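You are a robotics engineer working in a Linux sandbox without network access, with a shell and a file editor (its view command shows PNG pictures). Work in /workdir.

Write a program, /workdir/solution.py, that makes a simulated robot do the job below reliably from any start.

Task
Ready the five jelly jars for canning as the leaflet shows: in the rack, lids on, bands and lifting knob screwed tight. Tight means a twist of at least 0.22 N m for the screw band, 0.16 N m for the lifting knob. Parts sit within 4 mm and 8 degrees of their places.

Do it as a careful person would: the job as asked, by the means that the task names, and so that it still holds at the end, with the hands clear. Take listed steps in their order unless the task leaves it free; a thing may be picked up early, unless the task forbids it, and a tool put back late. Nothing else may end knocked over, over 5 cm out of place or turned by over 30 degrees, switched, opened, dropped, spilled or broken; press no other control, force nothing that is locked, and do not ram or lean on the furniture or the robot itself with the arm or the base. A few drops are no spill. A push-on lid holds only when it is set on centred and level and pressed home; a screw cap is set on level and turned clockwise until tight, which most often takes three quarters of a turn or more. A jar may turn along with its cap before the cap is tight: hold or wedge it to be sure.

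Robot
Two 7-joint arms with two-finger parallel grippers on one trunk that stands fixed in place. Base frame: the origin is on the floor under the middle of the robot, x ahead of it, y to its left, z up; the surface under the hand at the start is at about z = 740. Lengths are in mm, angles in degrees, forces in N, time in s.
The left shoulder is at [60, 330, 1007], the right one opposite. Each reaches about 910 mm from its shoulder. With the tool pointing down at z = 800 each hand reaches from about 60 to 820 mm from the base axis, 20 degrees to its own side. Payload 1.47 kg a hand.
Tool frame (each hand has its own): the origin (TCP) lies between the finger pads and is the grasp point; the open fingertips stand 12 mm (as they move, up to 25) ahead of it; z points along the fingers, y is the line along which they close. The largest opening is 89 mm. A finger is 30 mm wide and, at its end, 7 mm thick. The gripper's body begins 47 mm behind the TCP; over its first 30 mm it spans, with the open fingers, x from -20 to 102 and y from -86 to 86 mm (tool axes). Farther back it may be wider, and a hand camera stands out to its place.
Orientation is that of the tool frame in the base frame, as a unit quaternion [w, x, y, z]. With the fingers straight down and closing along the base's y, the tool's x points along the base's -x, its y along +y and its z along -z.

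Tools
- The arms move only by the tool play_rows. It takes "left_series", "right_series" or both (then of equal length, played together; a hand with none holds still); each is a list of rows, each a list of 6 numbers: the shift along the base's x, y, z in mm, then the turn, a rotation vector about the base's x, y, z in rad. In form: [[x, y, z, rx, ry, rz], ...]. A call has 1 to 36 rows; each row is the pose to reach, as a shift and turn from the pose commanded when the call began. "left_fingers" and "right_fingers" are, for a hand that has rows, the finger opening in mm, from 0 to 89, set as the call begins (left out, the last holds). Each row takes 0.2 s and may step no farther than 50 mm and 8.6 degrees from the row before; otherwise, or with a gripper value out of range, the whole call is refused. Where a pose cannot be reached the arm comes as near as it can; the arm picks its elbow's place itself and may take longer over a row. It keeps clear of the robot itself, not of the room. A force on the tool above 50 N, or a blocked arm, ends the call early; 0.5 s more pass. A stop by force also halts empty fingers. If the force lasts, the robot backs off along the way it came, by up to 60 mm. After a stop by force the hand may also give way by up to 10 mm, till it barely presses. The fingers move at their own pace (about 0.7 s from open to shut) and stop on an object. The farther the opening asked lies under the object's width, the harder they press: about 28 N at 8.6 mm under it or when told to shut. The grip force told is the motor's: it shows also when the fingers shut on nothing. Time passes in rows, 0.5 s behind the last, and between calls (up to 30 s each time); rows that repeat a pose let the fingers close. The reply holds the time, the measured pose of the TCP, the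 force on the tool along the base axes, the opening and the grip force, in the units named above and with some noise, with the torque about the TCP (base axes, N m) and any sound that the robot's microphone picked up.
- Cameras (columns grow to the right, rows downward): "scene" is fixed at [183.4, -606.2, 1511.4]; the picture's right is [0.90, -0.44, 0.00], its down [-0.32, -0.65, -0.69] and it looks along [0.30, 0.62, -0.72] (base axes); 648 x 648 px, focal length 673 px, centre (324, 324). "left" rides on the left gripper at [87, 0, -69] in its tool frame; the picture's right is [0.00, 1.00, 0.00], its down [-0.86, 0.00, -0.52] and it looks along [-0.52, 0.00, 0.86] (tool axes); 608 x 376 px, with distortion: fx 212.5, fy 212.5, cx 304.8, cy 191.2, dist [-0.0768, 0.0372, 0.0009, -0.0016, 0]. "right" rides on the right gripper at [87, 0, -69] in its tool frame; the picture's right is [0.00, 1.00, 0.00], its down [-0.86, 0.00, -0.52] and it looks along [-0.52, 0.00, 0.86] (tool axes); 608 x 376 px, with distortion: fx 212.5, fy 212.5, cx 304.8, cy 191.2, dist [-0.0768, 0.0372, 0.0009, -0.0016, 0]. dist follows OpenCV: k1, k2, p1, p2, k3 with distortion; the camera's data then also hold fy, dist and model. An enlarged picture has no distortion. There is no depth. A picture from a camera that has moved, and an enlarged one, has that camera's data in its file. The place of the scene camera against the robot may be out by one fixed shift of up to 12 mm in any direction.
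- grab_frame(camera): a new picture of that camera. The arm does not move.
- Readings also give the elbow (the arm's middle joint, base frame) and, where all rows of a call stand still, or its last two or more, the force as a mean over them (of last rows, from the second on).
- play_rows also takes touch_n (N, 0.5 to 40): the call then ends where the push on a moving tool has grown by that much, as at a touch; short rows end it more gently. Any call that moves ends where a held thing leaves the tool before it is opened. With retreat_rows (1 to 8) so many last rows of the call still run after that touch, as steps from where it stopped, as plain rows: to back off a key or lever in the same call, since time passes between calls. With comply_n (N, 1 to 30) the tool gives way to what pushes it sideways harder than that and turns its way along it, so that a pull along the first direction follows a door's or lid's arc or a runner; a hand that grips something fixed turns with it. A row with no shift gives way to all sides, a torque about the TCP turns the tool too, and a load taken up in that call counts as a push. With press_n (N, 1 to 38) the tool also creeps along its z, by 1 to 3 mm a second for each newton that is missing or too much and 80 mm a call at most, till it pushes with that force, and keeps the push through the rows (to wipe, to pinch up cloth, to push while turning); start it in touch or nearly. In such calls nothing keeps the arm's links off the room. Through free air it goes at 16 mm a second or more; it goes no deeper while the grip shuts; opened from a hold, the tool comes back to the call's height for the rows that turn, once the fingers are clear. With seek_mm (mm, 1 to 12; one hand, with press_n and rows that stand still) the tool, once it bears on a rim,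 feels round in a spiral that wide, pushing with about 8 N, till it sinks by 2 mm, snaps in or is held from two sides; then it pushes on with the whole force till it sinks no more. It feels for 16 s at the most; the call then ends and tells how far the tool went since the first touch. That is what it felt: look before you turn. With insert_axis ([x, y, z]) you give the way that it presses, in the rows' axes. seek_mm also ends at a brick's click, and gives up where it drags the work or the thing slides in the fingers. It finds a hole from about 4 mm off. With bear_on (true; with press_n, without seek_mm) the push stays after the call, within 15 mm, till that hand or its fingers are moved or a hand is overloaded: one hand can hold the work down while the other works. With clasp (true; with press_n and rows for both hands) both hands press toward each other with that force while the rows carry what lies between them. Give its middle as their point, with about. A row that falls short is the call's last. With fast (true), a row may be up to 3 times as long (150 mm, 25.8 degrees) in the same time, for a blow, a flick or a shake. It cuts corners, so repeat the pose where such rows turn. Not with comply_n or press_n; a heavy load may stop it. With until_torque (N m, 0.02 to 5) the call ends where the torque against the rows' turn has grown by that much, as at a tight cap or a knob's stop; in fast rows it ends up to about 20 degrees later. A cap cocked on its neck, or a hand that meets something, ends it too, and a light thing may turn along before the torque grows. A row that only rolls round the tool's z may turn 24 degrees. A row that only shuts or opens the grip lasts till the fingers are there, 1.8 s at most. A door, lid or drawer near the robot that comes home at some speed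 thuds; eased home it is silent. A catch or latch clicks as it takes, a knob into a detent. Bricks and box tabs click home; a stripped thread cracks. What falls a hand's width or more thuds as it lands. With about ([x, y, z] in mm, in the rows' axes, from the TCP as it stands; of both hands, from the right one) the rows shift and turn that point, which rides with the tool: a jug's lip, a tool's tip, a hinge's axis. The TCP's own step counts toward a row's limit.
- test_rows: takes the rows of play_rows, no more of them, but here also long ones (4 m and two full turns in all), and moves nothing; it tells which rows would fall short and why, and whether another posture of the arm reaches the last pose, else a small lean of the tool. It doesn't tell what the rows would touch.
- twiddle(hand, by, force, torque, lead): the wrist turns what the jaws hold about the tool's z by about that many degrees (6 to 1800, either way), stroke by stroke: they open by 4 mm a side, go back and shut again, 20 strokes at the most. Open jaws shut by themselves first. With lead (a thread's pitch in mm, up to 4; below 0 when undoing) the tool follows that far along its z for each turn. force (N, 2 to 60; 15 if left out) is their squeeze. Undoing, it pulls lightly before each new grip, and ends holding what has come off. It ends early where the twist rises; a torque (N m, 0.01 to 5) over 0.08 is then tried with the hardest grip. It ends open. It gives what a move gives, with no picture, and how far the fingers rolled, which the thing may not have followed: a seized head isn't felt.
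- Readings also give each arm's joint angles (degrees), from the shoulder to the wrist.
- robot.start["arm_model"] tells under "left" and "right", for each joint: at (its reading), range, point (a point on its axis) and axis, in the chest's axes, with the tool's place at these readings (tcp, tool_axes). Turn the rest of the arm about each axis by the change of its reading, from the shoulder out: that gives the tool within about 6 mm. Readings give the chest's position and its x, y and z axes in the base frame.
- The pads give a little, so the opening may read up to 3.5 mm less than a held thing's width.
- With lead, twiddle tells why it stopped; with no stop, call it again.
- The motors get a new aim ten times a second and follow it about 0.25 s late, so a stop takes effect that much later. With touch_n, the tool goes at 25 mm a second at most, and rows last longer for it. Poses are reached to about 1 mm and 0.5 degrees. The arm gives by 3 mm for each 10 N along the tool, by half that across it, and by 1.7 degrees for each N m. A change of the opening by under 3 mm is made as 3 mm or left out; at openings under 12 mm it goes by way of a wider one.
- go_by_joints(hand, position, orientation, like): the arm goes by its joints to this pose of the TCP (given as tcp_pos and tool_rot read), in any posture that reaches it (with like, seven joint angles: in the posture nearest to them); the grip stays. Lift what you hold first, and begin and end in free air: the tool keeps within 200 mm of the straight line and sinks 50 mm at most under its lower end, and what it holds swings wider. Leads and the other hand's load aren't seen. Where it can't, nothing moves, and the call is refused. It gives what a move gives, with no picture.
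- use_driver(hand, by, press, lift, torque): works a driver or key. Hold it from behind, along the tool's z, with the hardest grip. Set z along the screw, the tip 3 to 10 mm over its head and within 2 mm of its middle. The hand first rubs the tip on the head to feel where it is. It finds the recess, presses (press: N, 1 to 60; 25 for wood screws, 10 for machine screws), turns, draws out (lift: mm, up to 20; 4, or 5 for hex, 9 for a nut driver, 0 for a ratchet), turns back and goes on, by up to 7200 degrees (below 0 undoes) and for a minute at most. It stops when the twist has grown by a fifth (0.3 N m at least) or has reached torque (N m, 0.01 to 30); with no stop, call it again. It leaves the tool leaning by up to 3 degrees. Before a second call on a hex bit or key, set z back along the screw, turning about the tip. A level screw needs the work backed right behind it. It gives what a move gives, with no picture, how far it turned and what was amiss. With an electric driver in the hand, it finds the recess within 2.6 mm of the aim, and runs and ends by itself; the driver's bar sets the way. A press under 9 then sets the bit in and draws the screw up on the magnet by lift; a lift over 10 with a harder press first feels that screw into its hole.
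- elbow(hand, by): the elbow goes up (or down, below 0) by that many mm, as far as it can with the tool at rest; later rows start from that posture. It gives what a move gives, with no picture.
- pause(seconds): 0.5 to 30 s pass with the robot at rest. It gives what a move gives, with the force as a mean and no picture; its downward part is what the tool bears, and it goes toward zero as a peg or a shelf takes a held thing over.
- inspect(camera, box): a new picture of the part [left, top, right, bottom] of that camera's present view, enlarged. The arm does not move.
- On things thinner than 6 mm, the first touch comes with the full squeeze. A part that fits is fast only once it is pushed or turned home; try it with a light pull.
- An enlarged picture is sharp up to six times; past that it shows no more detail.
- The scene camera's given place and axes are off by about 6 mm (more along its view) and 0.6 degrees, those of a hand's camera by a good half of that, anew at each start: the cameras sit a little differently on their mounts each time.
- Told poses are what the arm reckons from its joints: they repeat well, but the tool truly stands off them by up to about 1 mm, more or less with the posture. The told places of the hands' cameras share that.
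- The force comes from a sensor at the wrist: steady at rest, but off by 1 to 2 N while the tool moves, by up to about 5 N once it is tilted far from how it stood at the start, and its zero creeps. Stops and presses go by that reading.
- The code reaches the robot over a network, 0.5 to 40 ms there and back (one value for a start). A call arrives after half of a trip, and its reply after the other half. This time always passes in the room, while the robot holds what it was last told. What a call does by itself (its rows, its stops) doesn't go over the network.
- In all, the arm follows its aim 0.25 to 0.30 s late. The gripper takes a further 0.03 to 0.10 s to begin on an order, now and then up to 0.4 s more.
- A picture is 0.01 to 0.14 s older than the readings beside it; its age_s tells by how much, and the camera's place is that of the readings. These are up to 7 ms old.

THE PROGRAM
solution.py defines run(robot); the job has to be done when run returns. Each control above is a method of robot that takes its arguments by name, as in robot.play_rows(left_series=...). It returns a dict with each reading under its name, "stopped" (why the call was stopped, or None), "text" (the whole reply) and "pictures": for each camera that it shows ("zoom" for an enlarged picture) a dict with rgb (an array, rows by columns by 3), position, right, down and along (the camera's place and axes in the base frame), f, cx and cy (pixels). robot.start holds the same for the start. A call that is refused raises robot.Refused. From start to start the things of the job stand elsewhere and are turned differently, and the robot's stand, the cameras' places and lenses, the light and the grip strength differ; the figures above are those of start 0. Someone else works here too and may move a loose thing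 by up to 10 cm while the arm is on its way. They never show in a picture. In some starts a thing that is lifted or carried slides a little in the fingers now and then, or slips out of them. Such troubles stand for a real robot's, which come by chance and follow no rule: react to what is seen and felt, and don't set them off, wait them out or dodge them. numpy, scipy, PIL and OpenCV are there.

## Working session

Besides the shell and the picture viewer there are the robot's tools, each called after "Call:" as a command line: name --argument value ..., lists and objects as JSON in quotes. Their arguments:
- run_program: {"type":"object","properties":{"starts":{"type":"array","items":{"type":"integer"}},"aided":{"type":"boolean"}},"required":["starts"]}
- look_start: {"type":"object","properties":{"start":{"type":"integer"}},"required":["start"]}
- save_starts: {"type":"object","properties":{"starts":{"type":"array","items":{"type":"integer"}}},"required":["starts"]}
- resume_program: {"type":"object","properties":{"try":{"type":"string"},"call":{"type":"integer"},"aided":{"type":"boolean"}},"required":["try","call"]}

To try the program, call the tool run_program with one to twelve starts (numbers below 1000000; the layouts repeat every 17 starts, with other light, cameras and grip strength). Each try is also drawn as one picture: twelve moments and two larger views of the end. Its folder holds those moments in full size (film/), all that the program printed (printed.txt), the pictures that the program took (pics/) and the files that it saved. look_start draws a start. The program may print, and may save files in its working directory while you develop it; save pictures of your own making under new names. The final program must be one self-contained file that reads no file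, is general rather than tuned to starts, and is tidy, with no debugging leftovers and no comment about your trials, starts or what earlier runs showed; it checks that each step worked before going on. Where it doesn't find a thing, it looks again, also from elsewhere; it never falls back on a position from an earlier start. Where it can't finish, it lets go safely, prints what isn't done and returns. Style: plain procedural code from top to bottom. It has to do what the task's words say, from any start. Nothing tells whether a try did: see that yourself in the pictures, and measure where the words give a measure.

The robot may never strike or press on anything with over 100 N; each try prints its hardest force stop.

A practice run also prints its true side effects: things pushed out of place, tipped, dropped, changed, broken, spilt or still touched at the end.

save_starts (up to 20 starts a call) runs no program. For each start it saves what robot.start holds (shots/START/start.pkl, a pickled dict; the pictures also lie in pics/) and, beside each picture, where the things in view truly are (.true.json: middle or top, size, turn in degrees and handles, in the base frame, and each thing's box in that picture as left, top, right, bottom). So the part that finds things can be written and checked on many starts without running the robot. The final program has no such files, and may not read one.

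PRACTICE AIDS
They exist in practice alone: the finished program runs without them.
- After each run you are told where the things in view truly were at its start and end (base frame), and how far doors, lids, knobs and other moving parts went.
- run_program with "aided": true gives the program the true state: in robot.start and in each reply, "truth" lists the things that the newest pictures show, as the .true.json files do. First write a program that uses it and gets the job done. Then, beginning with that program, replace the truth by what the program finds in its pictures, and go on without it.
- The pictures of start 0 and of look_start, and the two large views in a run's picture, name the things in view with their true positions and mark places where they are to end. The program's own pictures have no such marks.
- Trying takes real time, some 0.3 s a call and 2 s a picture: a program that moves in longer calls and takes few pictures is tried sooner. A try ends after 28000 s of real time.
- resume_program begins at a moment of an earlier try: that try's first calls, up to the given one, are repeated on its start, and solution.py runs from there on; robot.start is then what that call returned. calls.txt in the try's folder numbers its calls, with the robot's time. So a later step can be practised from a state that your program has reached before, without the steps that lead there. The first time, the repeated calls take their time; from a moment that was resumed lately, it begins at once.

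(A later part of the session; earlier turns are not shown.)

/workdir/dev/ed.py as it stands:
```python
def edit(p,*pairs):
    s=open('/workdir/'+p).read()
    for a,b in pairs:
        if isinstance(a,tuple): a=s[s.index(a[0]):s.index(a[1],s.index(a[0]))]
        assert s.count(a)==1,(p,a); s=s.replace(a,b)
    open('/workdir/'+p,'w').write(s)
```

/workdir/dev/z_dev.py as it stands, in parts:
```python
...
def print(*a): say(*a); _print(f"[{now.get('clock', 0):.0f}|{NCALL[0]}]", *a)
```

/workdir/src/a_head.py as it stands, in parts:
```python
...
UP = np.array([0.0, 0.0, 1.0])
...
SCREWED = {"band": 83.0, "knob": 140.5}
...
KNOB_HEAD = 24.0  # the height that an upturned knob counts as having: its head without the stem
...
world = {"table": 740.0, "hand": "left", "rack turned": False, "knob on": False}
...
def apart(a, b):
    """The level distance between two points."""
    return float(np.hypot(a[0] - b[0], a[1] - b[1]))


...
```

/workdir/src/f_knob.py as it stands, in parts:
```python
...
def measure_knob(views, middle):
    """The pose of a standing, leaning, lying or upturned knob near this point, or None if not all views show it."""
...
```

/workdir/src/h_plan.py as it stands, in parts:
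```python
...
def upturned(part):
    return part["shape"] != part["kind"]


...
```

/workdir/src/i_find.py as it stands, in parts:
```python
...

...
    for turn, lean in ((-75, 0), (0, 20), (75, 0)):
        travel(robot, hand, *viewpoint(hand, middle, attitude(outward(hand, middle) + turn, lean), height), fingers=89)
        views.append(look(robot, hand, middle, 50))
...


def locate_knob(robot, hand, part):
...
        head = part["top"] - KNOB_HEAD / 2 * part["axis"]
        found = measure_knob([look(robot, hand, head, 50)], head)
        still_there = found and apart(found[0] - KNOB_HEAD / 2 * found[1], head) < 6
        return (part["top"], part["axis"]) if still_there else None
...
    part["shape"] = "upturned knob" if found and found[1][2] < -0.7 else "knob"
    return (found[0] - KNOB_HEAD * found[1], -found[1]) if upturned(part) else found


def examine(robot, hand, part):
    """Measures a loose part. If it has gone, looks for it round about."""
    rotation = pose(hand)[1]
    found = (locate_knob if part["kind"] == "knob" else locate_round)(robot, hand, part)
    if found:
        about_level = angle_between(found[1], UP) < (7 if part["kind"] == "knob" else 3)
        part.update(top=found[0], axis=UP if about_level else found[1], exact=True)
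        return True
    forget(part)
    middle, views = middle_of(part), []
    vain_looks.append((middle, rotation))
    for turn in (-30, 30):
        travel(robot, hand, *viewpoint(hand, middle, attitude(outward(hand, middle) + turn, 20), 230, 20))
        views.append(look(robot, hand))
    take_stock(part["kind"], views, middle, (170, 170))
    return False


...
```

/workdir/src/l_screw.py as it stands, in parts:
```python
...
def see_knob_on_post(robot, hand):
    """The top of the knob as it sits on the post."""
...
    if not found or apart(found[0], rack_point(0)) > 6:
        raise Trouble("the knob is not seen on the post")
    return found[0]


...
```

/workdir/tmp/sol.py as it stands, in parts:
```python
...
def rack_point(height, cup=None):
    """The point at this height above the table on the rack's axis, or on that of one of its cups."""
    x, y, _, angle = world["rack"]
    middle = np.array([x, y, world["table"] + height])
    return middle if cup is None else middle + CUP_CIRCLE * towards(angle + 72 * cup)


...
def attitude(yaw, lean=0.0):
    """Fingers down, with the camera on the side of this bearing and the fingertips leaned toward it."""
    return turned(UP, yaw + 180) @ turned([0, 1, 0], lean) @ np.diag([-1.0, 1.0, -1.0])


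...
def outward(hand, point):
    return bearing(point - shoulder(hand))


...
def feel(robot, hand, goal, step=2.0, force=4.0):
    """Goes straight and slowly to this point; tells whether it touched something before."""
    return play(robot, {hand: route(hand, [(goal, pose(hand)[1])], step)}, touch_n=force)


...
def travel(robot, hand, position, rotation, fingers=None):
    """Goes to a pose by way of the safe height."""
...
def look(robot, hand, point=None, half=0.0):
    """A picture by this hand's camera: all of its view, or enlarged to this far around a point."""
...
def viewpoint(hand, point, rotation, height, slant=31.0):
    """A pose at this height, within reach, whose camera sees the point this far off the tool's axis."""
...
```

Call:
run_program --starts '[78,79,80,81,82,83,84,85,86,87,88,89]'

```text
start 78: the program crashed; ended at 1299 s after 749 calls; force stops 0; side effects: none; picture: runs/050_start78/film.png
truly, at the start (base frame, mm): canner rack middle [665.0, 40.0, 799.0], turned -94.0 degrees; plum jelly jar middle [640.0, 393.0, 783.0], turned -87.0 degrees; flat jar lid middle [630.0, -142.0, 763.0], turned -90.0 degrees; plum jelly jar middle [645.0, 305.0, 783.0], turned -87.0 degrees; flat jar lid middle [630.0, -230.0, 763.0], turned -90.0 degrees; plum jelly jar middle [490.0, 111.0, 776.0], turned 62.0 degrees; flat jar lid middle [630.0, -318.0, 763.0], turned -90.0 degrees; plum jelly jar middle [748.0, 350.0, 783.0], turned -70.0 degrees; flat jar lid middle [718.0, -142.0, 763.0], turned -90.0 degrees; plum jelly jar middle [728.0, 202.0, 783.0], turned -173.0 degrees; flat jar lid middle [718.0, -230.0, 763.0], turned -90.0 degrees; screw band middle [560.0, -454.0, 748.0], turned -171.0 degrees; screw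 band middle [490.0, -229.0, 753.0], turned -111.0 degrees; screw band middle [542.0, -318.0, 755.0], turned 90.0 degrees; screw band middle [526.0, 301.0, 755.0], turned -17.0 degrees; screw band middle [562.0, 212.0, 755.0], turned 93.0 degrees
truly, at the end (base frame, mm): canner rack middle [665.0, 41.0, 799.0], turned -89.0 degrees; plum jelly jar middle [688.0, 109.0, 782.0], turned -3.0 degrees; flat jar lid middle [687.0, 109.0, 818.0], turned -20.0 degrees; plum jelly jar middle [606.0, 82.0, 782.0], turned -51.0 degrees; flat jar lid middle [607.0, -1.0, 818.0], turned -26.0 degrees; plum jelly jar middle [607.0, -2.0, 782.0], turned 152.0 degrees; flat jar lid middle [737.0, 41.0, 818.0], turned 28.0 degrees; plum jelly jar middle [737.0, 41.0, 782.0], turned -33.0 degrees; flat jar lid middle [689.0, -28.0, 818.0], turned 23.0 degrees; plum jelly jar middle [688.0, -28.0, 782.0], turned -101.0 degrees; flat jar lid middle [606.0, 82.0, 818.0], turned -36.0 degrees; screw band middle [688.0, -28.0, 815.0], turned -149.0 degrees; screw band middle [737.0, 41.0, 815.0], turned -13.0 degrees; screw band middle [607.0, -2.0, 815.0], turned 98.0 degrees; screw band middle [688.0, 109.0, 815.0], turned -138.0 degrees; screw band middle [606.0, 82.0, 815.0], turned 48.0 degrees
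Traceback (most recent call last):
  File "solution.py", line 1714, in run
    next_step(robot)
    ~~~~~~~~~^^^^^^^
  File "solution.py", line 1700, in next_step
    fit_knob(robot)
    ~~~~~~~~^^^^^^^
  File "solution.py", line 1638, in fit_knob
    if see_knob_on_post(robot, hand)[2] > world["table"] + SCREWED["knob"] + 4:
       ~~~~~~~~~~~~~~~~^^^^^^^^^^^^^
  File "solution.py", line 1612, in see_knob_on_post
    found = locate_knob(robot, hand, {"top": rack_point(SCREWED["knob"] + 8), "axis": UP, "exact": False})
  File "solution.py", line 1046, in locate_knob
    return (found[0] - KNOB_HEAD * found[1], -found[1]) if upturned(part) else found
                                                           ~~~~~~~~^^^^^^
  File "solution.py", line 776, in upturned
    return part["shape"] != part["kind"]
                            ~~~~^^^^^^^^
KeyError: 'kind'

start 79: the program crashed; ended at 1330 s after 771 calls; force stops 0; side effects: none; picture: runs/050_start79/film.png
truly, at the start (base frame, mm): canner rack middle [560.0, 40.0, 799.0], turned -90.0 degrees; plum jelly jar middle [530.0, 398.0, 783.0], turned -90.0 degrees; flat jar lid middle [541.0, -172.0, 763.0], turned -97.0 degrees; plum jelly jar middle [530.0, 310.0, 783.0], turned -90.0 degrees; flat jar lid middle [530.0, -260.0, 763.0], turned -97.0 degrees; plum jelly jar middle [487.0, 216.0, 783.0], turned -76.0 degrees; flat jar lid middle [520.0, -347.0, 763.0], turned -97.0 degrees; plum jelly jar middle [481.0, 501.0, 776.0], turned 86.0 degrees; flat jar lid middle [629.0, -183.0, 763.0], turned -97.0 degrees; plum jelly jar middle [622.0, 339.0, 783.0], turned 27.0 degrees; flat jar lid middle [618.0, -270.0, 763.0], turned -97.0 degrees; screw band middle [401.0, 147.0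, 748.0], turned 119.0 degrees; screw band middle [448.0, -351.0, 755.0], turned 165.0 degrees; screw band middle [426.0, -159.0, 755.0], turned -77.0 degrees; screw band middle [396.0, 253.0, 753.0], turned -32.0 degrees; screw band middle [694.0, 207.0, 748.0], turned 14.0 degrees
truly, at the end (base frame, mm): canner rack middle [561.0, 42.0, 799.0], turned -91.0 degrees; plum jelly jar middle [585.0, 111.0, 782.0], turned -26.0 degrees; flat jar lid middle [586.0, 111.0, 818.0], turned -17.0 degrees; plum jelly jar middle [633.0, 40.0, 782.0], turned -89.0 degrees; flat jar lid middle [501.0, 0.0, 818.0], turned 19.0 degrees; plum jelly jar middle [503.0, 84.0, 782.0], turned -53.0 degrees; flat jar lid middle [504.0, 85.0, 818.0], turned -31.0 degrees; plum jelly jar middle [501.0, 0.0, 782.0], turned 125.0 degrees; flat jar lid middle [582.0, -28.0, 818.0], turned 74.0 degrees; plum jelly jar middle [583.0, -28.0, 782.0], turned 90.0 degrees; flat jar lid middle [634.0, 40.0, 818.0], turned -28.0 degrees; screw band middle [585.0, 111.0, 815.0], turned 26.0 degrees; screw band middle [501.0, 0.0, 815.0], turned -175.0 degrees; screw band middle [633.0, 40.0, 815.0], turned -43.0 degrees; screw band middle [503.0, 84.0, 815.0], turned -163.0 degrees; screw band middle [583.0, -28.0, 815.0], turned 28.0 degrees
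Mishap: the right hand was stopped on its way.
Traceback (most recent call last):
  File "solution.py", line 1714, in run
    next_step(robot)
    ~~~~~~~~~^^^^^^^
  File "solution.py", line 1700, in next_step
    fit_knob(robot)
    ~~~~~~~~^^^^^^^
  File "solution.py", line 1638, in fit_knob
    if see_knob_on_post(robot, hand)[2] > world["table"] + SCREWED["knob"] + 4:
       ~~~~~~~~~~~~~~~~^^^^^^^^^^^^^
  File "solution.py", line 1612, in see_knob_on_post
    found = locate_knob(robot, hand, {"top": rack_point(SCREWED["knob"] + 8), "axis": UP, "exact": False})
  File "solution.py", line 1046, in locate_knob
    return (found[0] - KNOB_HEAD * found[1], -found[1]) if upturned(part) else found
                                                           ~~~~~~~~^^^^^^
  File "solution.py", line 776, in upturned
    return part["shape"] != part["kind"]
                            ~~~~^^^^^^^^
KeyError: 'kind'

start 80: the program crashed; ended at 1240 s after 718 calls; force stops 0; side effects: none; picture: runs/050_start80/film.png
truly, at the start (base frame, mm): canner rack middle [560.0, 90.0, 799.0], turned -90.0 degrees; plum jelly jar middle [564.0, 447.0, 783.0], turned -97.0 degrees; flat jar lid middle [530.0, -92.0, 763.0], turned -90.0 degrees; plum jelly jar middle [554.0, 359.0, 783.0], turned -97.0 degrees; flat jar lid middle [530.0, -180.0, 763.0], turned -90.0 degrees; plum jelly jar middle [403.0, 39.0, 776.0], turned 82.0 degrees; flat jar lid middle [530.0, -268.0, 763.0], turned -90.0 degrees; plum jelly jar middle [659.0, 451.0, 783.0], turned 20.0 degrees; flat jar lid middle [618.0, -92.0, 763.0], turned -90.0 degrees; plum jelly jar middle [649.0, 352.0, 783.0], turned -66.0 degrees; flat jar lid middle [618.0, -180.0, 763.0], turned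 -90.0 degrees; screw band middle [718.0, -113.0, 748.0], turned 8.0 degrees; screw band middle [415.0, -357.0, 748.0], turned -99.0 degrees; screw band middle [541.0, -376.0, 748.0], turned 114.0 degrees; screw band middle [390.0, 136.0, 748.0], turned -74.0 degrees; screw band middle [461.0, 390.0, 755.0], turned 73.0 degrees
truly, at the end (base frame, mm): canner rack middle [564.0, 96.0, 799.0], turned -90.0 degrees; plum jelly jar middle [585.0, 26.0, 782.0], turned -9.0 degrees; flat jar lid middle [637.0, 95.0, 818.0], turned -10.0 degrees; plum jelly jar middle [637.0, 94.0, 782.0], turned -95.0 degrees; flat jar lid middle [507.0, 140.0, 818.0], turned -10.0 degrees; plum jelly jar middle [505.0, 55.0, 782.0], turned 159.0 degrees; flat jar lid middle [585.0, 26.0, 818.0], turned 81.0 degrees; plum jelly jar middle [587.0, 164.0, 782.0], turned 94.0 degrees; flat jar lid middle [588.0, 165.0, 818.0], turned -91.0 degrees; plum jelly jar middle [506.0, 139.0, 782.0], turned -68.0 degrees; flat jar lid middle [505.0, 55.0, 818.0], turned 8.0 degrees; screw band middle [585.0, 26.0, 815.0], turned 80.0 degrees; screw band middle [505.0, 55.0, 815.0], turned -80.0 degrees; screw band middle [506.0, 139.0, 815.0], turned 175.0 degrees; screw band middle [637.0, 94.0, 815.0], turned -100.0 degrees; screw band middle [587.0, 164.0, 815.0], turned 115.0 degrees
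Traceback (most recent call last):
  File "solution.py", line 1714, in run
    next_step(robot)
    ~~~~~~~~~^^^^^^^
  File "solution.py", line 1700, in next_step
    fit_knob(robot)
    ~~~~~~~~^^^^^^^
  File "solution.py", line 1638, in fit_knob
    if see_knob_on_post(robot, hand)[2] > world["table"] + SCREWED["knob"] + 4:
       ~~~~~~~~~~~~~~~~^^^^^^^^^^^^^
  File "solution.py", line 1612, in see_knob_on_post
    found = locate_knob(robot, hand, {"top": rack_point(SCREWED["knob"] + 8), "axis": UP, "exact": False})
  File "solution.py", line 1046, in locate_knob
    return (found[0] - KNOB_HEAD * found[1], -found[1]) if upturned(part) else found
                                                           ~~~~~~~~^^^^^^
  File "solution.py", line 776, in upturned
    return part["shape"] != part["kind"]
                            ~~~~^^^^^^^^
KeyError: 'kind'

start 81: the program crashed; ended at 1310 s after 755 calls; force stops 0; side effects: none; picture: runs/050_start81/film.png
truly, at the start (base frame, mm): canner rack middle [575.0, -57.0, 799.0], turned -94.0 degrees; plum jelly jar middle [556.0, 301.0, 783.0], turned -95.0 degrees; flat jar lid middle [530.0, -242.0, 763.0], turned -90.0 degrees; plum jelly jar middle [548.0, 213.0, 783.0], turned -95.0 degrees; flat jar lid middle [530.0, -330.0, 763.0], turned -90.0 degrees; plum jelly jar middle [397.0, 199.0, 780.0], turned -1.0 degrees; flat jar lid middle [530.0, -418.0, 763.0], turned -90.0 degrees; plum jelly jar middle [405.0, -112.0, 776.0], turned -68.0 degrees; flat jar lid middle [618.0, -242.0, 763.0], turned -90.0 degrees; plum jelly jar middle [636.0, 180.0, 783.0], turned -55.0 degrees; flat jar lid middle [618.0, -330.0, 763.0], turned -90.0 degrees; screw band middle [444.0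, -278.0, 755.0], turned 32.0 degrees; screw band middle [532.0, -540.0, 748.0], turned 75.0 degrees; screw band middle [642.0, -433.0, 755.0], turned -143.0 degrees; screw band middle [639.0, 294.0, 755.0], turned -11.0 degrees; screw band middle [461.0, 328.0, 755.0], turned 42.0 degrees
truly, at the end (base frame, mm): canner rack middle [577.0, -65.0, 799.0], turned -91.0 degrees; plum jelly jar middle [517.0, -108.0, 782.0], turned -126.0 degrees; flat jar lid middle [599.0, 4.0, 818.0], turned -120.0 degrees; plum jelly jar middle [517.0, -21.0, 782.0], turned -146.0 degrees; flat jar lid middle [516.0, -21.0, 818.0], turned 158.0 degrees; plum jelly jar middle [598.0, -134.0, 782.0], turned -80.0 degrees; flat jar lid middle [598.0, -134.0, 818.0], turned -159.0 degrees; plum jelly jar middle [651.0, -66.0, 782.0], turned -143.0 degrees; flat jar lid middle [651.0, -66.0, 818.0], turned -142.0 degrees; plum jelly jar middle [599.0, 4.0, 782.0], turned -159.0 degrees; flat jar lid middle [516.0, -108.0, 818.0], turned -127.0 degrees; screw band middle [651.0, -66.0, 815.0], turned -139.0 degrees; screw band middle [598.0, -134.0, 815.0], turned -26.0 degrees; screw band middle [517.0, -21.0, 815.0], turned 25.0 degrees; screw band middle [599.0, 4.0, 815.0], turned -176.0 degrees; screw band middle [517.0, -108.0, 815.0], turned -93.0 degrees
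Traceback (most recent call last):
  File "solution.py", line 1714, in run
    next_step(robot)
    ~~~~~~~~~^^^^^^^
  File "solution.py", line 1700, in next_step
    fit_knob(robot)
    ~~~~~~~~^^^^^^^
  File "solution.py", line 1638, in fit_knob
    if see_knob_on_post(robot, hand)[2] > world["table"] + SCREWED["knob"] + 4:
       ~~~~~~~~~~~~~~~~^^^^^^^^^^^^^
  File "solution.py", line 1612, in see_knob_on_post
    found = locate_knob(robot, hand, {"top": rack_point(SCREWED["knob"] + 8), "axis": UP, "exact": False})
  File "solution.py", line 1046, in locate_knob
    return (found[0] - KNOB_HEAD * found[1], -found[1]) if upturned(part) else found
                                                           ~~~~~~~~^^^^^^
  File "solution.py", line 776, in upturned
    return part["shape"] != part["kind"]
                            ~~~~^^^^^^^^
KeyError: 'kind'

start 82: the program crashed; ended at 1249 s after 714 calls; force stops 0; side effects: none; picture: runs/050_start82/film.png
truly, at the start (base frame, mm): canner rack middle [614.0, 48.0, 799.0], turned -91.0 degrees; plum jelly jar middle [580.0, 398.0, 783.0], turned -90.0 degrees; flat jar lid middle [597.0, -130.0, 763.0], turned -89.0 degrees; plum jelly jar middle [580.0, 310.0, 783.0], turned -90.0 degrees; flat jar lid middle [599.0, -218.0, 763.0], turned -89.0 degrees; plum jelly jar middle [448.0, 113.0, 776.0], turned -91.0 degrees; flat jar lid middle [601.0, -306.0, 763.0], turned -89.0 degrees; plum jelly jar middle [757.0, 210.0, 776.0], turned -166.0 degrees; flat jar lid middle [684.0, -128.0, 763.0], turned -89.0 degrees; plum jelly jar middle [722.0, 397.0, 781.0], turned 80.0 degrees; flat jar lid middle [686.0, -216.0, 763.0], turned -89.0 degrees; screw band middle [509.0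, -132.0, 755.0], turned 91.0 degrees; screw band middle [599.0, -431.0, 748.0], turned -85.0 degrees; screw band middle [460.0, -238.0, 753.0], turned -75.0 degrees; screw band middle [490.0, 234.0, 755.0], turned -58.0 degrees; screw band middle [481.0, 509.0, 748.0], turned 64.0 degrees
truly, at the end (base frame, mm): canner rack middle [623.0, 55.0, 799.0], turned -90.0 degrees; plum jelly jar middle [644.0, -14.0, 782.0], turned -14.0 degrees; flat jar lid middle [646.0, 124.0, 818.0], turned -76.0 degrees; plum jelly jar middle [646.0, 124.0, 782.0], turned -10.0 degrees; flat jar lid middle [565.0, 14.0, 818.0], turned 1.0 degrees; plum jelly jar middle [564.0, 14.0, 782.0], turned -7.0 degrees; flat jar lid middle [644.0, -15.0, 818.0], turned 82.0 degrees; plum jelly jar middle [565.0, 99.0, 782.0], turned -120.0 degrees; flat jar lid middle [566.0, 99.0, 818.0], turned -52.0 degrees; plum jelly jar middle [695.0, 55.0, 782.0], turned 109.0 degrees; flat jar lid middle [695.0, 56.0, 818.0], turned -26.0 degrees; screw band middle [646.0, 124.0, 815.0], turned 78.0 degrees; screw band middle [564.0, 14.0, 815.0], turned -62.0 degrees; screw band middle [695.0, 55.0, 815.0], turned -2.0 degrees; screw band middle [565.0, 99.0, 815.0], turned -106.0 degrees; screw band middle [644.0, -14.0, 815.0], turned -57.0 degrees
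Traceback (most recent call last):
  File "solution.py", line 1714, in run
    next_step(robot)
    ~~~~~~~~~^^^^^^^
  File "solution.py", line 1700, in next_step
    fit_knob(robot)
    ~~~~~~~~^^^^^^^
  File "solution.py", line 1638, in fit_knob
    if see_knob_on_post(robot, hand)[2] > world["table"] + SCREWED["knob"] + 4:
       ~~~~~~~~~~~~~~~~^^^^^^^^^^^^^
  File "solution.py", line 1612, in see_knob_on_post
    found = locate_knob(robot, hand, {"top": rack_point(SCREWED["knob"] + 8), "axis": UP, "exact": False})
  File "solution.py", line 1046, in locate_knob
    return (found[0] - KNOB_HEAD * found[1], -found[1]) if upturned(part) else found
                                                           ~~~~~~~~^^^^^^
  File "solution.py", line 776, in upturned
    return part["shape"] != part["kind"]
                            ~~~~^^^^^^^^
KeyError: 'kind'

start 83: the program crashed; ended at 1353 s after 748 calls; force stops 0; side effects: none; picture: runs/050_start83/film.png
truly, at the start (base frame, mm): canner rack middle [560.0, 40.0, 799.0], turned -90.0 degrees; plum jelly jar middle [526.0, 406.0, 783.0], turned -90.0 degrees; flat jar lid middle [543.0, -161.0, 763.0], turned -95.0 degrees; plum jelly jar middle [526.0, 318.0, 783.0], turned -90.0 degrees; flat jar lid middle [536.0, -249.0, 763.0], turned -95.0 degrees; plum jelly jar middle [616.0, 397.0, 783.0], turned -110.0 degrees; flat jar lid middle [528.0, -337.0, 763.0], turned -95.0 degrees; plum jelly jar middle [510.0, 239.0, 783.0], turned -55.0 degrees; flat jar lid middle [631.0, -169.0, 763.0], turned -95.0 degrees; plum jelly jar middle [678.0, 215.0, 779.0], turned -29.0 degrees; flat jar lid middle [623.0, -256.0, 763.0], turned -95.0 degrees; screw band middle [401.0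, -131.0, 752.0], turned 31.0 degrees; screw band middle [399.0, 8.0, 748.0], turned -138.0 degrees; screw band middle [623.0, -376.0, 755.0], turned -68.0 degrees; screw band middle [378.0, 258.0, 752.0], turned 66.0 degrees; screw band middle [396.0, 116.0, 748.0], turned 169.0 degrees
truly, at the end (base frame, mm): canner rack middle [634.0, 13.0, 799.0], turned -92.0 degrees; plum jelly jar middle [576.0, 57.0, 782.0], turned -87.0 degrees; flat jar lid middle [659.0, 82.0, 818.0], turned -18.0 degrees; plum jelly jar middle [573.0, -27.0, 782.0], turned 22.0 degrees; flat jar lid middle [653.0, -57.0, 818.0], turned -24.0 degrees; plum jelly jar middle [654.0, -57.0, 782.0], turned -80.0 degrees; flat jar lid middle [706.0, 11.0, 818.0], turned 20.0 degrees; plum jelly jar middle [706.0, 11.0, 782.0], turned -8.0 degrees; flat jar lid middle [573.0, -26.0, 818.0], turned -25.0 degrees; plum jelly jar middle [658.0, 82.0, 782.0], turned -62.0 degrees; flat jar lid middle [576.0, 57.0, 818.0], turned -66.0 degrees; screw band middle [658.0, 82.0, 815.0], turned 25.0 degrees; screw band middle [706.0, 11.0, 815.0], turned -114.0 degrees; screw band middle [654.0, -57.0, 815.0], turned -44.0 degrees; screw band middle [576.0, 57.0, 815.0], turned -40.0 degrees; screw band middle [573.0, -27.0, 815.0], turned 143.0 degrees
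Traceback (most recent call last):
  File "solution.py", line 1714, in run
    next_step(robot)
    ~~~~~~~~~^^^^^^^
  File "solution.py", line 1700, in next_step
    fit_knob(robot)
    ~~~~~~~~^^^^^^^
  File "solution.py", line 1638, in fit_knob
    if see_knob_on_post(robot, hand)[2] > world["table"] + SCREWED["knob"] + 4:
       ~~~~~~~~~~~~~~~~^^^^^^^^^^^^^
  File "solution.py", line 1612, in see_knob_on_post
    found = locate_knob(robot, hand, {"top": rack_point(SCREWED["knob"] + 8), "axis": UP, "exact": False})
  File "solution.py", line 1046, in locate_knob
    return (found[0] - KNOB_HEAD * found[1], -found[1]) if upturned(part) else found
                                                           ~~~~~~~~^^^^^^
  File "solution.py", line 776, in upturned
    return part["shape"] != part["kind"]
                            ~~~~^^^^^^^^
KeyError: 'kind'

start 84: the program crashed; ended at 1342 s after 770 calls; force stops 0; side effects: none; picture: runs/050_start84/film.png
truly, at the start (base frame, mm): canner rack middle [654.0, 133.0, 799.0], turned -94.0 degrees; plum jelly jar middle [640.0, 483.0, 783.0], turned -92.0 degrees; flat jar lid middle [629.0, -39.0, 763.0], turned -89.0 degrees; plum jelly jar middle [637.0, 395.0, 783.0], turned -92.0 degrees; flat jar lid middle [631.0, -127.0, 763.0], turned -89.0 degrees; plum jelly jar middle [745.0, 317.0, 783.0], turned 175.0 degrees; flat jar lid middle [632.0, -215.0, 763.0], turned -89.0 degrees; plum jelly jar middle [531.0, 574.0, 776.0], turned 81.0 degrees; flat jar lid middle [717.0, -38.0, 763.0], turned -89.0 degrees; plum jelly jar middle [496.0, 455.0, 781.0], turned 112.0 degrees; flat jar lid middle [719.0, -126.0, 763.0], turned -89.0 degrees; screw band middle [656.0, -310.0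, 748.0], turned -2.0 degrees; screw band middle [543.0, -129.0, 755.0], turned 91.0 degrees; screw band middle [529.0, -333.0, 748.0], turned -146.0 degrees; screw band middle [677.0, 608.0, 748.0], turned 152.0 degrees; screw band middle [546.0, 372.0, 755.0], turned 6.0 degrees
truly, at the end (base frame, mm): canner rack middle [712.0, 139.0, 799.0], turned -92.0 degrees; plum jelly jar middle [651.0, 98.0, 782.0], turned -129.0 degrees; flat jar lid middle [736.0, 207.0, 818.0], turned -25.0 degrees; plum jelly jar middle [655.0, 182.0, 782.0], turned -68.0 degrees; flat jar lid middle [785.0, 135.0, 818.0], turned 23.0 degrees; plum jelly jar middle [731.0, 68.0, 782.0], turned -147.0 degrees; flat jar lid middle [651.0, 98.0, 818.0], turned 4.0 degrees; plum jelly jar middle [736.0, 207.0, 782.0], turned 148.0 degrees; flat jar lid middle [655.0, 182.0, 818.0], turned -2.0 degrees; plum jelly jar middle [785.0, 135.0, 782.0], turned 34.0 degrees; flat jar lid middle [732.0, 68.0, 818.0], turned 6.0 degrees; screw band middle [651.0, 98.0, 815.0], turned -7.0 degrees; screw band middle [655.0, 182.0, 815.0], turned 70.0 degrees; screw band middle [731.0, 68.0, 815.0], turned -135.0 degrees; screw band middle [785.0, 135.0, 815.0], turned 109.0 degrees; screw band middle [736.0, 207.0, 815.0], turned -59.0 degrees
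Traceback (most recent call last):
  File "solution.py", line 1714, in run
    next_step(robot)
    ~~~~~~~~~^^^^^^^
  File "solution.py", line 1700, in next_step
    fit_knob(robot)
    ~~~~~~~~^^^^^^^
  File "solution.py", line 1638, in fit_knob
    if see_knob_on_post(robot, hand)[2] > world["table"] + SCREWED["knob"] + 4:
       ~~~~~~~~~~~~~~~~^^^^^^^^^^^^^
  File "solution.py", line 1612, in see_knob_on_post
    found = locate_knob(robot, hand, {"top": rack_point(SCREWED["knob"] + 8), "axis": UP, "exact": False})
  File "solution.py", line 1046, in locate_knob
    return (found[0] - KNOB_HEAD * found[1], -found[1]) if upturned(part) else found
                                                           ~~~~~~~~^^^^^^
  File "solution.py", line 776, in upturned
    return part["shape"] != part["kind"]
                            ~~~~^^^^^^^^
KeyError: 'kind'

start 85: the program crashed; ended at 1242 s after 725 calls; force stops 0; side effects: none; picture: runs/050_start85/film.png
truly, at the start (base frame, mm): canner rack middle [522.0, 85.0, 799.0], turned -86.0 degrees; plum jelly jar middle [480.0, 448.0, 783.0], turned -90.0 degrees; flat jar lid middle [458.0, -108.0, 763.0], turned -90.0 degrees; plum jelly jar middle [480.0, 360.0, 783.0], turned -90.0 degrees; flat jar lid middle [458.0, -196.0, 763.0], turned -90.0 degrees; plum jelly jar middle [581.0, 426.0, 783.0], turned 162.0 degrees; flat jar lid middle [457.0, -284.0, 763.0], turned -90.0 degrees; plum jelly jar middle [473.0, 548.0, 776.0], turned -71.0 degrees; flat jar lid middle [546.0, -109.0, 763.0], turned -90.0 degrees; plum jelly jar middle [499.0, 270.0, 783.0], turned 16.0 degrees; flat jar lid middle [546.0, -197.0, 763.0], turned -90.0 degrees; screw band middle [651.0,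 -93.0, 748.0], turned 67.0 degrees; screw band middle [360.0, -112.0, 755.0], turned 140.0 degrees; screw band middle [355.0, -323.0, 754.0], turned 26.0 degrees; screw band middle [361.0, 393.0, 755.0], turned -92.0 degrees; screw band middle [343.0, 153.0, 748.0], turned -121.0 degrees
truly, at the end (base frame, mm): canner rack middle [520.0, 88.0, 799.0], turned -92.0 degrees; plum jelly jar middle [463.0, 132.0, 782.0], turned -81.0 degrees; flat jar lid middle [593.0, 84.0, 818.0], turned 31.0 degrees; plum jelly jar middle [545.0, 157.0, 782.0], turned 26.0 degrees; flat jar lid middle [545.0, 157.0, 818.0], turned 37.0 degrees; plum jelly jar middle [539.0, 18.0, 782.0], turned 154.0 degrees; flat jar lid middle [538.0, 18.0, 818.0], turned 77.0 degrees; plum jelly jar middle [458.0, 48.0, 782.0], turned -110.0 degrees; flat jar lid middle [463.0, 132.0, 818.0], turned -7.0 degrees; plum jelly jar middle [592.0, 85.0, 782.0], turned 65.0 degrees; flat jar lid middle [458.0, 48.0, 818.0], turned 7.0 degrees; screw band middle [458.0, 48.0, 815.0], turned 62.0 degrees; screw band middle [545.0, 157.0, 815.0], turned 151.0 degrees; screw band middle [463.0, 132.0, 815.0], turned 125.0 degrees; screw band middle [592.0, 85.0, 815.0], turned -122.0 degrees; screw band middle [539.0, 18.0, 815.0], turned -81.0 degrees
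Traceback (most recent call last):
  File "solution.py", line 1714, in run
    next_step(robot)
    ~~~~~~~~~^^^^^^^
  File "solution.py", line 1700, in next_step
    fit_knob(robot)
    ~~~~~~~~^^^^^^^
  File "solution.py", line 1638, in fit_knob
    if see_knob_on_post(robot, hand)[2] > world["table"] + SCREWED["knob"] + 4:
       ~~~~~~~~~~~~~~~~^^^^^^^^^^^^^
  File "solution.py", line 1612, in see_knob_on_post
    found = locate_knob(robot, hand, {"top": rack_point(SCREWED["knob"] + 8), "axis": UP, "exact": False})
  File "solution.py", line 1046, in locate_knob
    return (found[0] - KNOB_HEAD * found[1], -found[1]) if upturned(part) else found
                                                           ~~~~~~~~^^^^^^
  File "solution.py", line 776, in upturned
    return part["shape"] != part["kind"]
                            ~~~~^^^^^^^^
KeyError: 'kind'

start 86: the program ran to its end; ended at 904 s after 797 calls; force stops 0; side effects: none; picture: runs/050_start86/film.png
truly, at the start (base frame, mm): canner rack middle [697.0, 36.0, 799.0], turned -89.0 degrees; plum jelly jar middle [680.0, 398.0, 783.0], turned -90.0 degrees; flat jar lid middle [695.0, -129.0, 763.0], turned -90.0 degrees; plum jelly jar middle [680.0, 310.0, 783.0], turned -90.0 degrees; flat jar lid middle [696.0, -217.0, 763.0], turned -90.0 degrees; plum jelly jar middle [744.0, 207.0, 783.0], turned 92.0 degrees; flat jar lid middle [696.0, -305.0, 763.0], turned -90.0 degrees; plum jelly jar middle [858.0, 196.0, 776.0], turned 23.0 degrees; flat jar lid middle [783.0, -129.0, 763.0], turned -90.0 degrees; plum jelly jar middle [537.0, 391.0, 780.0], turned -127.0 degrees; flat jar lid middle [784.0, -217.0, 763.0], turned -90.0 degrees; screw band middle [606.0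, -155.0, 755.0], turned -89.0 degrees; screw band middle [549.0, -237.0, 752.0], turned -154.0 degrees; screw band middle [592.0, -401.0, 748.0], turned 10.0 degrees; screw band middle [661.0, 523.0, 748.0], turned -32.0 degrees; screw band middle [528.0, 204.0, 752.0], turned 163.0 degrees
truly, at the end (base frame, mm): canner rack middle [679.0, 36.0, 799.0], turned -88.0 degrees; plum jelly jar middle [699.0, 106.0, 782.0], turned -86.0 degrees; flat jar lid middle [618.0, 77.0, 818.0], turned -87.0 degrees; plum jelly jar middle [619.0, 76.0, 782.0], turned -52.0 degrees; flat jar lid middle [623.0, -8.0, 818.0], turned -40.0 degrees; plum jelly jar middle [752.0, 38.0, 782.0], turned 64.0 degrees; flat jar lid middle [707.0, -32.0, 748.0], turned -54.0 degrees; plum jelly jar middle [858.0, 196.0, 776.0], turned 23.0 degrees; flat jar lid middle [706.0, -29.0, 758.0], turned -62.0 degrees; plum jelly jar middle [623.0, -9.0, 782.0], turned 149.0 degrees; flat jar lid middle [707.0, -32.0, 753.0], turned -52.0 degrees; screw band middle [606.0, -155.0, 755.0], turned -89.0 degrees; screw band middle [549.0, -237.0, 752.0], turned -154.0 degrees; screw band middle [592.0, -401.0, 748.0], turned 10.0 degrees; screw band middle [661.0, 523.0, 748.0], turned -32.0 degrees; screw band middle [528.0, 204.0, 752.0], turned 163.0 degrees
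Mishap: the rack does not slide.
Mishap: no lid is found.
Mishap: no lid is found.
Mishap: no lid is found.
Mishap: no lid is found.
Mishap: no lid is found.
Not done: 3 lids to put in place, 5 bands to put in place, 5 bands to tighten, 1 knob to screw tight.

start 87: the program crashed; ended at 1251 s after 716 calls; force stops 0; side effects: none; picture: runs/050_start87/film.png
truly, at the start (base frame, mm): canner rack middle [610.0, -10.0, 799.0], turned -90.0 degrees; plum jelly jar middle [580.0, 348.0, 783.0], turned -90.0 degrees; flat jar lid middle [589.0, -191.0, 763.0], turned -88.0 degrees; plum jelly jar middle [580.0, 260.0, 783.0], turned -90.0 degrees; flat jar lid middle [592.0, -279.0, 763.0], turned -88.0 degrees; plum jelly jar middle [458.0, -67.0, 776.0], turned -179.0 degrees; flat jar lid middle [594.0, -367.0, 763.0], turned -88.0 degrees; plum jelly jar middle [473.0, 469.0, 776.0], turned -59.0 degrees; flat jar lid middle [677.0, -188.0, 763.0], turned -88.0 degrees; plum jelly jar middle [656.0, 478.0, 776.0], turned -101.0 degrees; flat jar lid middle [680.0, -276.0, 763.0], turned -88.0 degrees; screw band middle [436.0, -152.0, 751.0], turned 138.0 degrees; screw band middle [504.0, -282.0, 755.0], turned 92.0 degrees; screw band middle [536.0, -493.0, 748.0], turned 15.0 degrees; screw band middle [675.0, 180.0, 755.0], turned 155.0 degrees; screw band middle [437.0, 183.0, 752.0], turned -53.0 degrees
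truly, at the end (base frame, mm): canner rack middle [614.0, -20.0, 799.0], turned -91.0 degrees; plum jelly jar middle [553.0, -62.0, 782.0], turned -125.0 degrees; flat jar lid middle [637.0, -89.0, 818.0], turned 177.0 degrees; plum jelly jar middle [555.0, 24.0, 782.0], turned -147.0 degrees; flat jar lid middle [687.0, -22.0, 818.0], turned -172.0 degrees; plum jelly jar middle [636.0, -90.0, 782.0], turned 126.0 degrees; flat jar lid middle [553.0, -62.0, 818.0], turned -154.0 degrees; plum jelly jar middle [687.0, -22.0, 782.0], turned 178.0 degrees; flat jar lid middle [555.0, 25.0, 818.0], turned 161.0 degrees; plum jelly jar middle [638.0, 50.0, 782.0], turned -170.0 degrees; flat jar lid middle [638.0, 50.0, 818.0], turned -131.0 degrees; screw band middle [638.0, 50.0, 815.0], turned 18.0 degrees; screw band middle [555.0, 24.0, 815.0], turned -46.0 degrees; screw band middle [636.0, -90.0, 815.0], turned -142.0 degrees; screw band middle [553.0, -62.0, 815.0], turned -32.0 degrees; screw band middle [687.0, -22.0, 815.0], turned 5.0 degrees
Traceback (most recent call last):
  File "solution.py", line 1714, in run
    next_step(robot)
    ~~~~~~~~~^^^^^^^
  File "solution.py", line 1700, in next_step
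    fit_knob(robot)
    ~~~~~~~~^^^^^^^
  File "solution.py", line 1638, in fit_knob
    if see_knob_on_post(robot, hand)[2] > world["table"] + SCREWED["knob"] + 4:
       ~~~~~~~~~~~~~~~~^^^^^^^^^^^^^
  File "solution.py", line 1612, in see_knob_on_post
    found = locate_knob(robot, hand, {"top": rack_point(SCREWED["knob"] + 8), "axis": UP, "exact": False})
  File "solution.py", line 1046, in locate_knob
    return (found[0] - KNOB_HEAD * found[1], -found[1]) if upturned(part) else found
                                                           ~~~~~~~~^^^^^^
  File "solution.py", line 776, in upturned
    return part["shape"] != part["kind"]
                            ~~~~^^^^^^^^
KeyError: 'kind'

start 88: the program crashed; ended at 1259 s after 718 calls; force stops 0; side effects: none; picture: runs/050_start88/film.png
truly, at the start (base frame, mm): canner rack middle [613.0, 81.0, 799.0], turned -93.0 degrees; plum jelly jar middle [580.0, 448.0, 783.0], turned -90.0 degrees; flat jar lid middle [586.0, -122.0, 763.0], turned -87.0 degrees; plum jelly jar middle [580.0, 360.0, 783.0], turned -90.0 degrees; flat jar lid middle [591.0, -210.0, 763.0], turned -87.0 degrees; plum jelly jar middle [758.0, 317.0, 776.0], turned 41.0 degrees; flat jar lid middle [596.0, -298.0, 763.0], turned -87.0 degrees; plum jelly jar middle [701.0, 419.0, 783.0], turned -180.0 degrees; flat jar lid middle [674.0, -118.0, 763.0], turned -87.0 degrees; plum jelly jar middle [590.0, 273.0, 783.0], turned -61.0 degrees; flat jar lid middle [679.0, -205.0, 763.0], turned -87.0 degrees; screw band middle [499.0, -127.0, 755.0], turned 93.0 degrees; screw band middle [481.0, -265.0, 755.0], turned -158.0 degrees; screw band middle [456.0, -365.0, 751.0], turned -149.0 degrees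; screw band middle [602.0, 593.0, 748.0], turned 18.0 degrees; screw band middle [471.0, 361.0, 755.0], turned 86.0 degrees
truly, at the end (base frame, mm): canner rack middle [617.0, 82.0, 799.0], turned -91.0 degrees; plum jelly jar middle [689.0, 81.0, 782.0], turned -80.0 degrees; flat jar lid middle [641.0, 150.0, 818.0], turned -82.0 degrees; plum jelly jar middle [637.0, 11.0, 782.0], turned -110.0 degrees; flat jar lid middle [637.0, 12.0, 818.0], turned 77.0 degrees; plum jelly jar middle [556.0, 41.0, 782.0], turned 143.0 degrees; flat jar lid middle [689.0, 80.0, 818.0], turned 18.0 degrees; plum jelly jar middle [641.0, 150.0, 782.0], turned -102.0 degrees; flat jar lid middle [556.0, 41.0, 818.0], turned 17.0 degrees; plum jelly jar middle [559.0, 125.0, 782.0], turned 41.0 degrees; flat jar lid middle [559.0, 124.0, 818.0], turned 0.0 degrees; screw band middle [689.0, 81.0, 815.0], turned 113.0 degrees; screw band middle [641.0, 150.0, 815.0], turned -155.0 degrees; screw band middle [556.0, 41.0, 815.0], turned -155.0 degrees; screw band middle [637.0, 11.0, 815.0], turned -103.0 degrees; screw band middle [559.0, 125.0, 815.0], turned 25.0 degrees
Traceback (most recent call last):
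  File "solution.py", line 1714, in run
    next_step(robot)
    ~~~~~~~~~^^^^^^^
  File "solution.py", line 1700, in next_step
    fit_knob(robot)
    ~~~~~~~~^^^^^^^
  File "solution.py", line 1638, in fit_knob
    if see_knob_on_post(robot, hand)[2] > world["table"] + SCREWED["knob"] + 4:
       ~~~~~~~~~~~~~~~~^^^^^^^^^^^^^
  File "solution.py", line 1612, in see_knob_on_post
    found = locate_knob(robot, hand, {"top": rack_point(SCREWED["knob"] + 8), "axis": UP, "exact": False})
  File "solution.py", line 1046, in locate_knob
    return (found[0] - KNOB_HEAD * found[1], -found[1]) if upturned(part) else found
                                                           ~~~~~~~~^^^^^^
  File "solution.py", line 776, in upturned
    return part["shape"] != part["kind"]
                            ~~~~^^^^^^^^
KeyError: 'kind'

start 89: the program crashed; ended at 1272 s after 724 calls; force stops 0; side effects: none; picture: runs/050_start89/film.png
truly, at the start (base frame, mm): canner rack middle [560.0, 40.0, 799.0], turned -90.0 degrees; plum jelly jar middle [530.0, 398.0, 783.0], turned -90.0 degrees; flat jar lid middle [547.0, -146.0, 763.0], turned -100.0 degrees; plum jelly jar middle [530.0, 310.0, 783.0], turned -90.0 degrees; flat jar lid middle [531.0, -233.0, 763.0], turned -100.0 degrees; plum jelly jar middle [541.0, 492.0, 776.0], turned -43.0 degrees; flat jar lid middle [515.0, -319.0, 763.0], turned -100.0 degrees; plum jelly jar middle [420.0, 337.0, 783.0], turned 50.0 degrees; flat jar lid middle [633.0, -162.0, 763.0], turned -100.0 degrees; plum jelly jar middle [649.0, 200.0, 783.0], turned 153.0 degrees; flat jar lid middle [617.0, -249.0, 763.0], turned -100.0 degrees; screw band middle [406.0, -23.0, 748.0], turned -179.0 degrees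; screw band middle [385.0, -206.0, 752.0], turned 46.0 degrees; screw band middle [588.0, -367.0, 755.0], turned 77.0 degrees; screw band middle [554.0, 212.0, 755.0], turned -60.0 degrees; screw band middle [674.0, 350.0, 752.0], turned 51.0 degrees
truly, at the end (base frame, mm): canner rack middle [559.0, 40.0, 799.0], turned -90.0 degrees; plum jelly jar middle [632.0, 39.0, 782.0], turned -83.0 degrees; flat jar lid middle [582.0, 109.0, 818.0], turned -22.0 degrees; plum jelly jar middle [582.0, 109.0, 782.0], turned -3.0 degrees; flat jar lid middle [501.0, 83.0, 818.0], turned -56.0 degrees; plum jelly jar middle [501.0, 84.0, 782.0], turned -51.0 degrees; flat jar lid middle [581.0, -29.0, 818.0], turned 75.0 degrees; plum jelly jar middle [581.0, -29.0, 782.0], turned 115.0 degrees; flat jar lid middle [501.0, -2.0, 818.0], turned -10.0 degrees; plum jelly jar middle [500.0, -1.0, 782.0], turned -129.0 degrees; flat jar lid middle [633.0, 38.0, 818.0], turned -19.0 degrees; screw band middle [582.0, 109.0, 815.0], turned -172.0 degrees; screw band middle [581.0, -29.0, 815.0], turned 124.0 degrees; screw band middle [500.0, -1.0, 815.0], turned 95.0 degrees; screw band middle [632.0, 39.0, 815.0], turned -48.0 degrees; screw band middle [501.0, 84.0, 815.0], turned 71.0 degrees
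Traceback (most recent call last):
  File "solution.py", line 1714, in run
    next_step(robot)
    ~~~~~~~~~^^^^^^^
  File "solution.py", line 1700, in next_step
    fit_knob(robot)
    ~~~~~~~~^^^^^^^
  File "solution.py", line 1638, in fit_knob
    if see_knob_on_post(robot, hand)[2] > world["table"] + SCREWED["knob"] + 4:
       ~~~~~~~~~~~~~~~~^^^^^^^^^^^^^
  File "solution.py", line 1612, in see_knob_on_post
    found = locate_knob(robot, hand, {"top": rack_point(SCREWED["knob"] + 8), "axis": UP, "exact": False})
  File "solution.py", line 1046, in locate_knob
    return (found[0] - KNOB_HEAD * found[1], -found[1]) if upturned(part) else found
                                                           ~~~~~~~~^^^^^^
  File "solution.py", line 776, in upturned
    return part["shape"] != part["kind"]
                            ~~~~^^^^^^^^
KeyError: 'kind'
```

```bash
cd /workdir/dev && python - <<'E'
from ed import edit
edit('src/i_find.py',
(('def locate_knob','\n\ndef examine'),
'''def circle_knob(robot, hand, middle):
    """The pose of the knob near this point, measured from three sides, or None."""
    height, views = max(140, middle[2] - world["table"] + 80), []
    for turn, lean in ((-75, 0), (0, 20), (75, 0)):
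        travel(robot, hand, *viewpoint(hand, middle, attitude(outward(hand, middle) + turn, lean), height), fingers=89)
        views.append(look(robot, hand, middle, 50))
    return measure_knob(views, middle)


def locate_knob(robot, hand, part):
    """The pose of the knob near where it was last seen, or None; notes which way up it lies."""
    if part["exact"]:  # one look tells whether it is still there
        head = part["top"] - KNOB_HEAD / 2 * part["axis"]
        found = measure_knob([look(robot, hand, head, 50)], head)
        still_there = found and apart(found[0] - KNOB_HEAD / 2 * found[1], head) < 6
        return (part["top"], part["axis"]) if still_there else None
    found = circle_knob(robot, hand, part["top"] - 22 * part["axis"])
    part["shape"] = "upturned knob" if found and found[1][2] < -0.7 else "knob"
    return (found[0] - KNOB_HEAD * found[1], -found[1]) if upturned(part) else found
'''))
edit('src/l_screw.py',
('''    found = locate_knob(robot, hand, {"top": rack_point(SCREWED["knob"] + 8), "axis": UP, "exact": False})
''','''    found = circle_knob(robot, hand, rack_point(SCREWED["knob"] - 14))
'''))
E
cd /workdir; ls runs/050_start86/pics | wc -l; ls runs/050_start86/pics | head -4; python - <<'E'
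import glob,re,numpy as np,collections
T=collections.defaultdict(list); F=collections.defaultdict(list); feel=collections.Counter()
for f in glob.glob('/workdir/runs/03[459]_*/log.txt')+glob.glob('/workdir/runs/040_*/log.txt'):
    kind=None; put=False
    for l in open(f):
        m=re.search(r'\]\s+(jar|lid|band) [lr] level q([\d.]+) (NOT FOUND|.*err \[(.*?)\])',l)
        if m:
            ok=m[4] and np.hypot(*[float(x) for x in m[4].split()][:2])<5
            (T if ok else F)[m[1]].append(float(m[2]))
        if m:=re.search(r'pick (\w+)',l): kind=m[1]
        if '] put ' in l: put=True
        if put and (m:=re.search(r'feel (True|False)',l)): feel[kind,m[1]]+=1; put=False
for k in T: print(k,len(T[k]),np.percentile(T[k],[0,.5,2,10,50]),'| false',len(F[k]),np.sort(F[k])[-12:])
print(feel)
E
```

```text
780
000_left.json
000_left.png
000_right.json
000_right.png
jar 457 [0.51   0.5228 0.56   0.77   0.87  ] | false 58 [0.39 0.39 0.4  0.4  0.4  0.41 0.43 0.44 0.47 0.48 0.49 0.58]
lid 1144 [0.5    0.5543 0.61   0.7    0.92  ] | false 21 [0.62 0.63 0.66 0.67 0.68 0.68 0.72 0.73 0.74 0.74 0.75 0.77]
band 168 [0.51    0.51835 0.56    0.717   0.89   ] | false 16 [0.26 0.26 0.28 0.28 0.28 0.29 0.29 0.29 0.31 0.33 0.36 0.37]
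Counter({('jar', 'True'): 215, ('lid', 'True'): 173, ('band', 'True'): 112, ('band', 'False'): 51, ('jar', 'False'): 23, ('lid', 'False'): 8})
```

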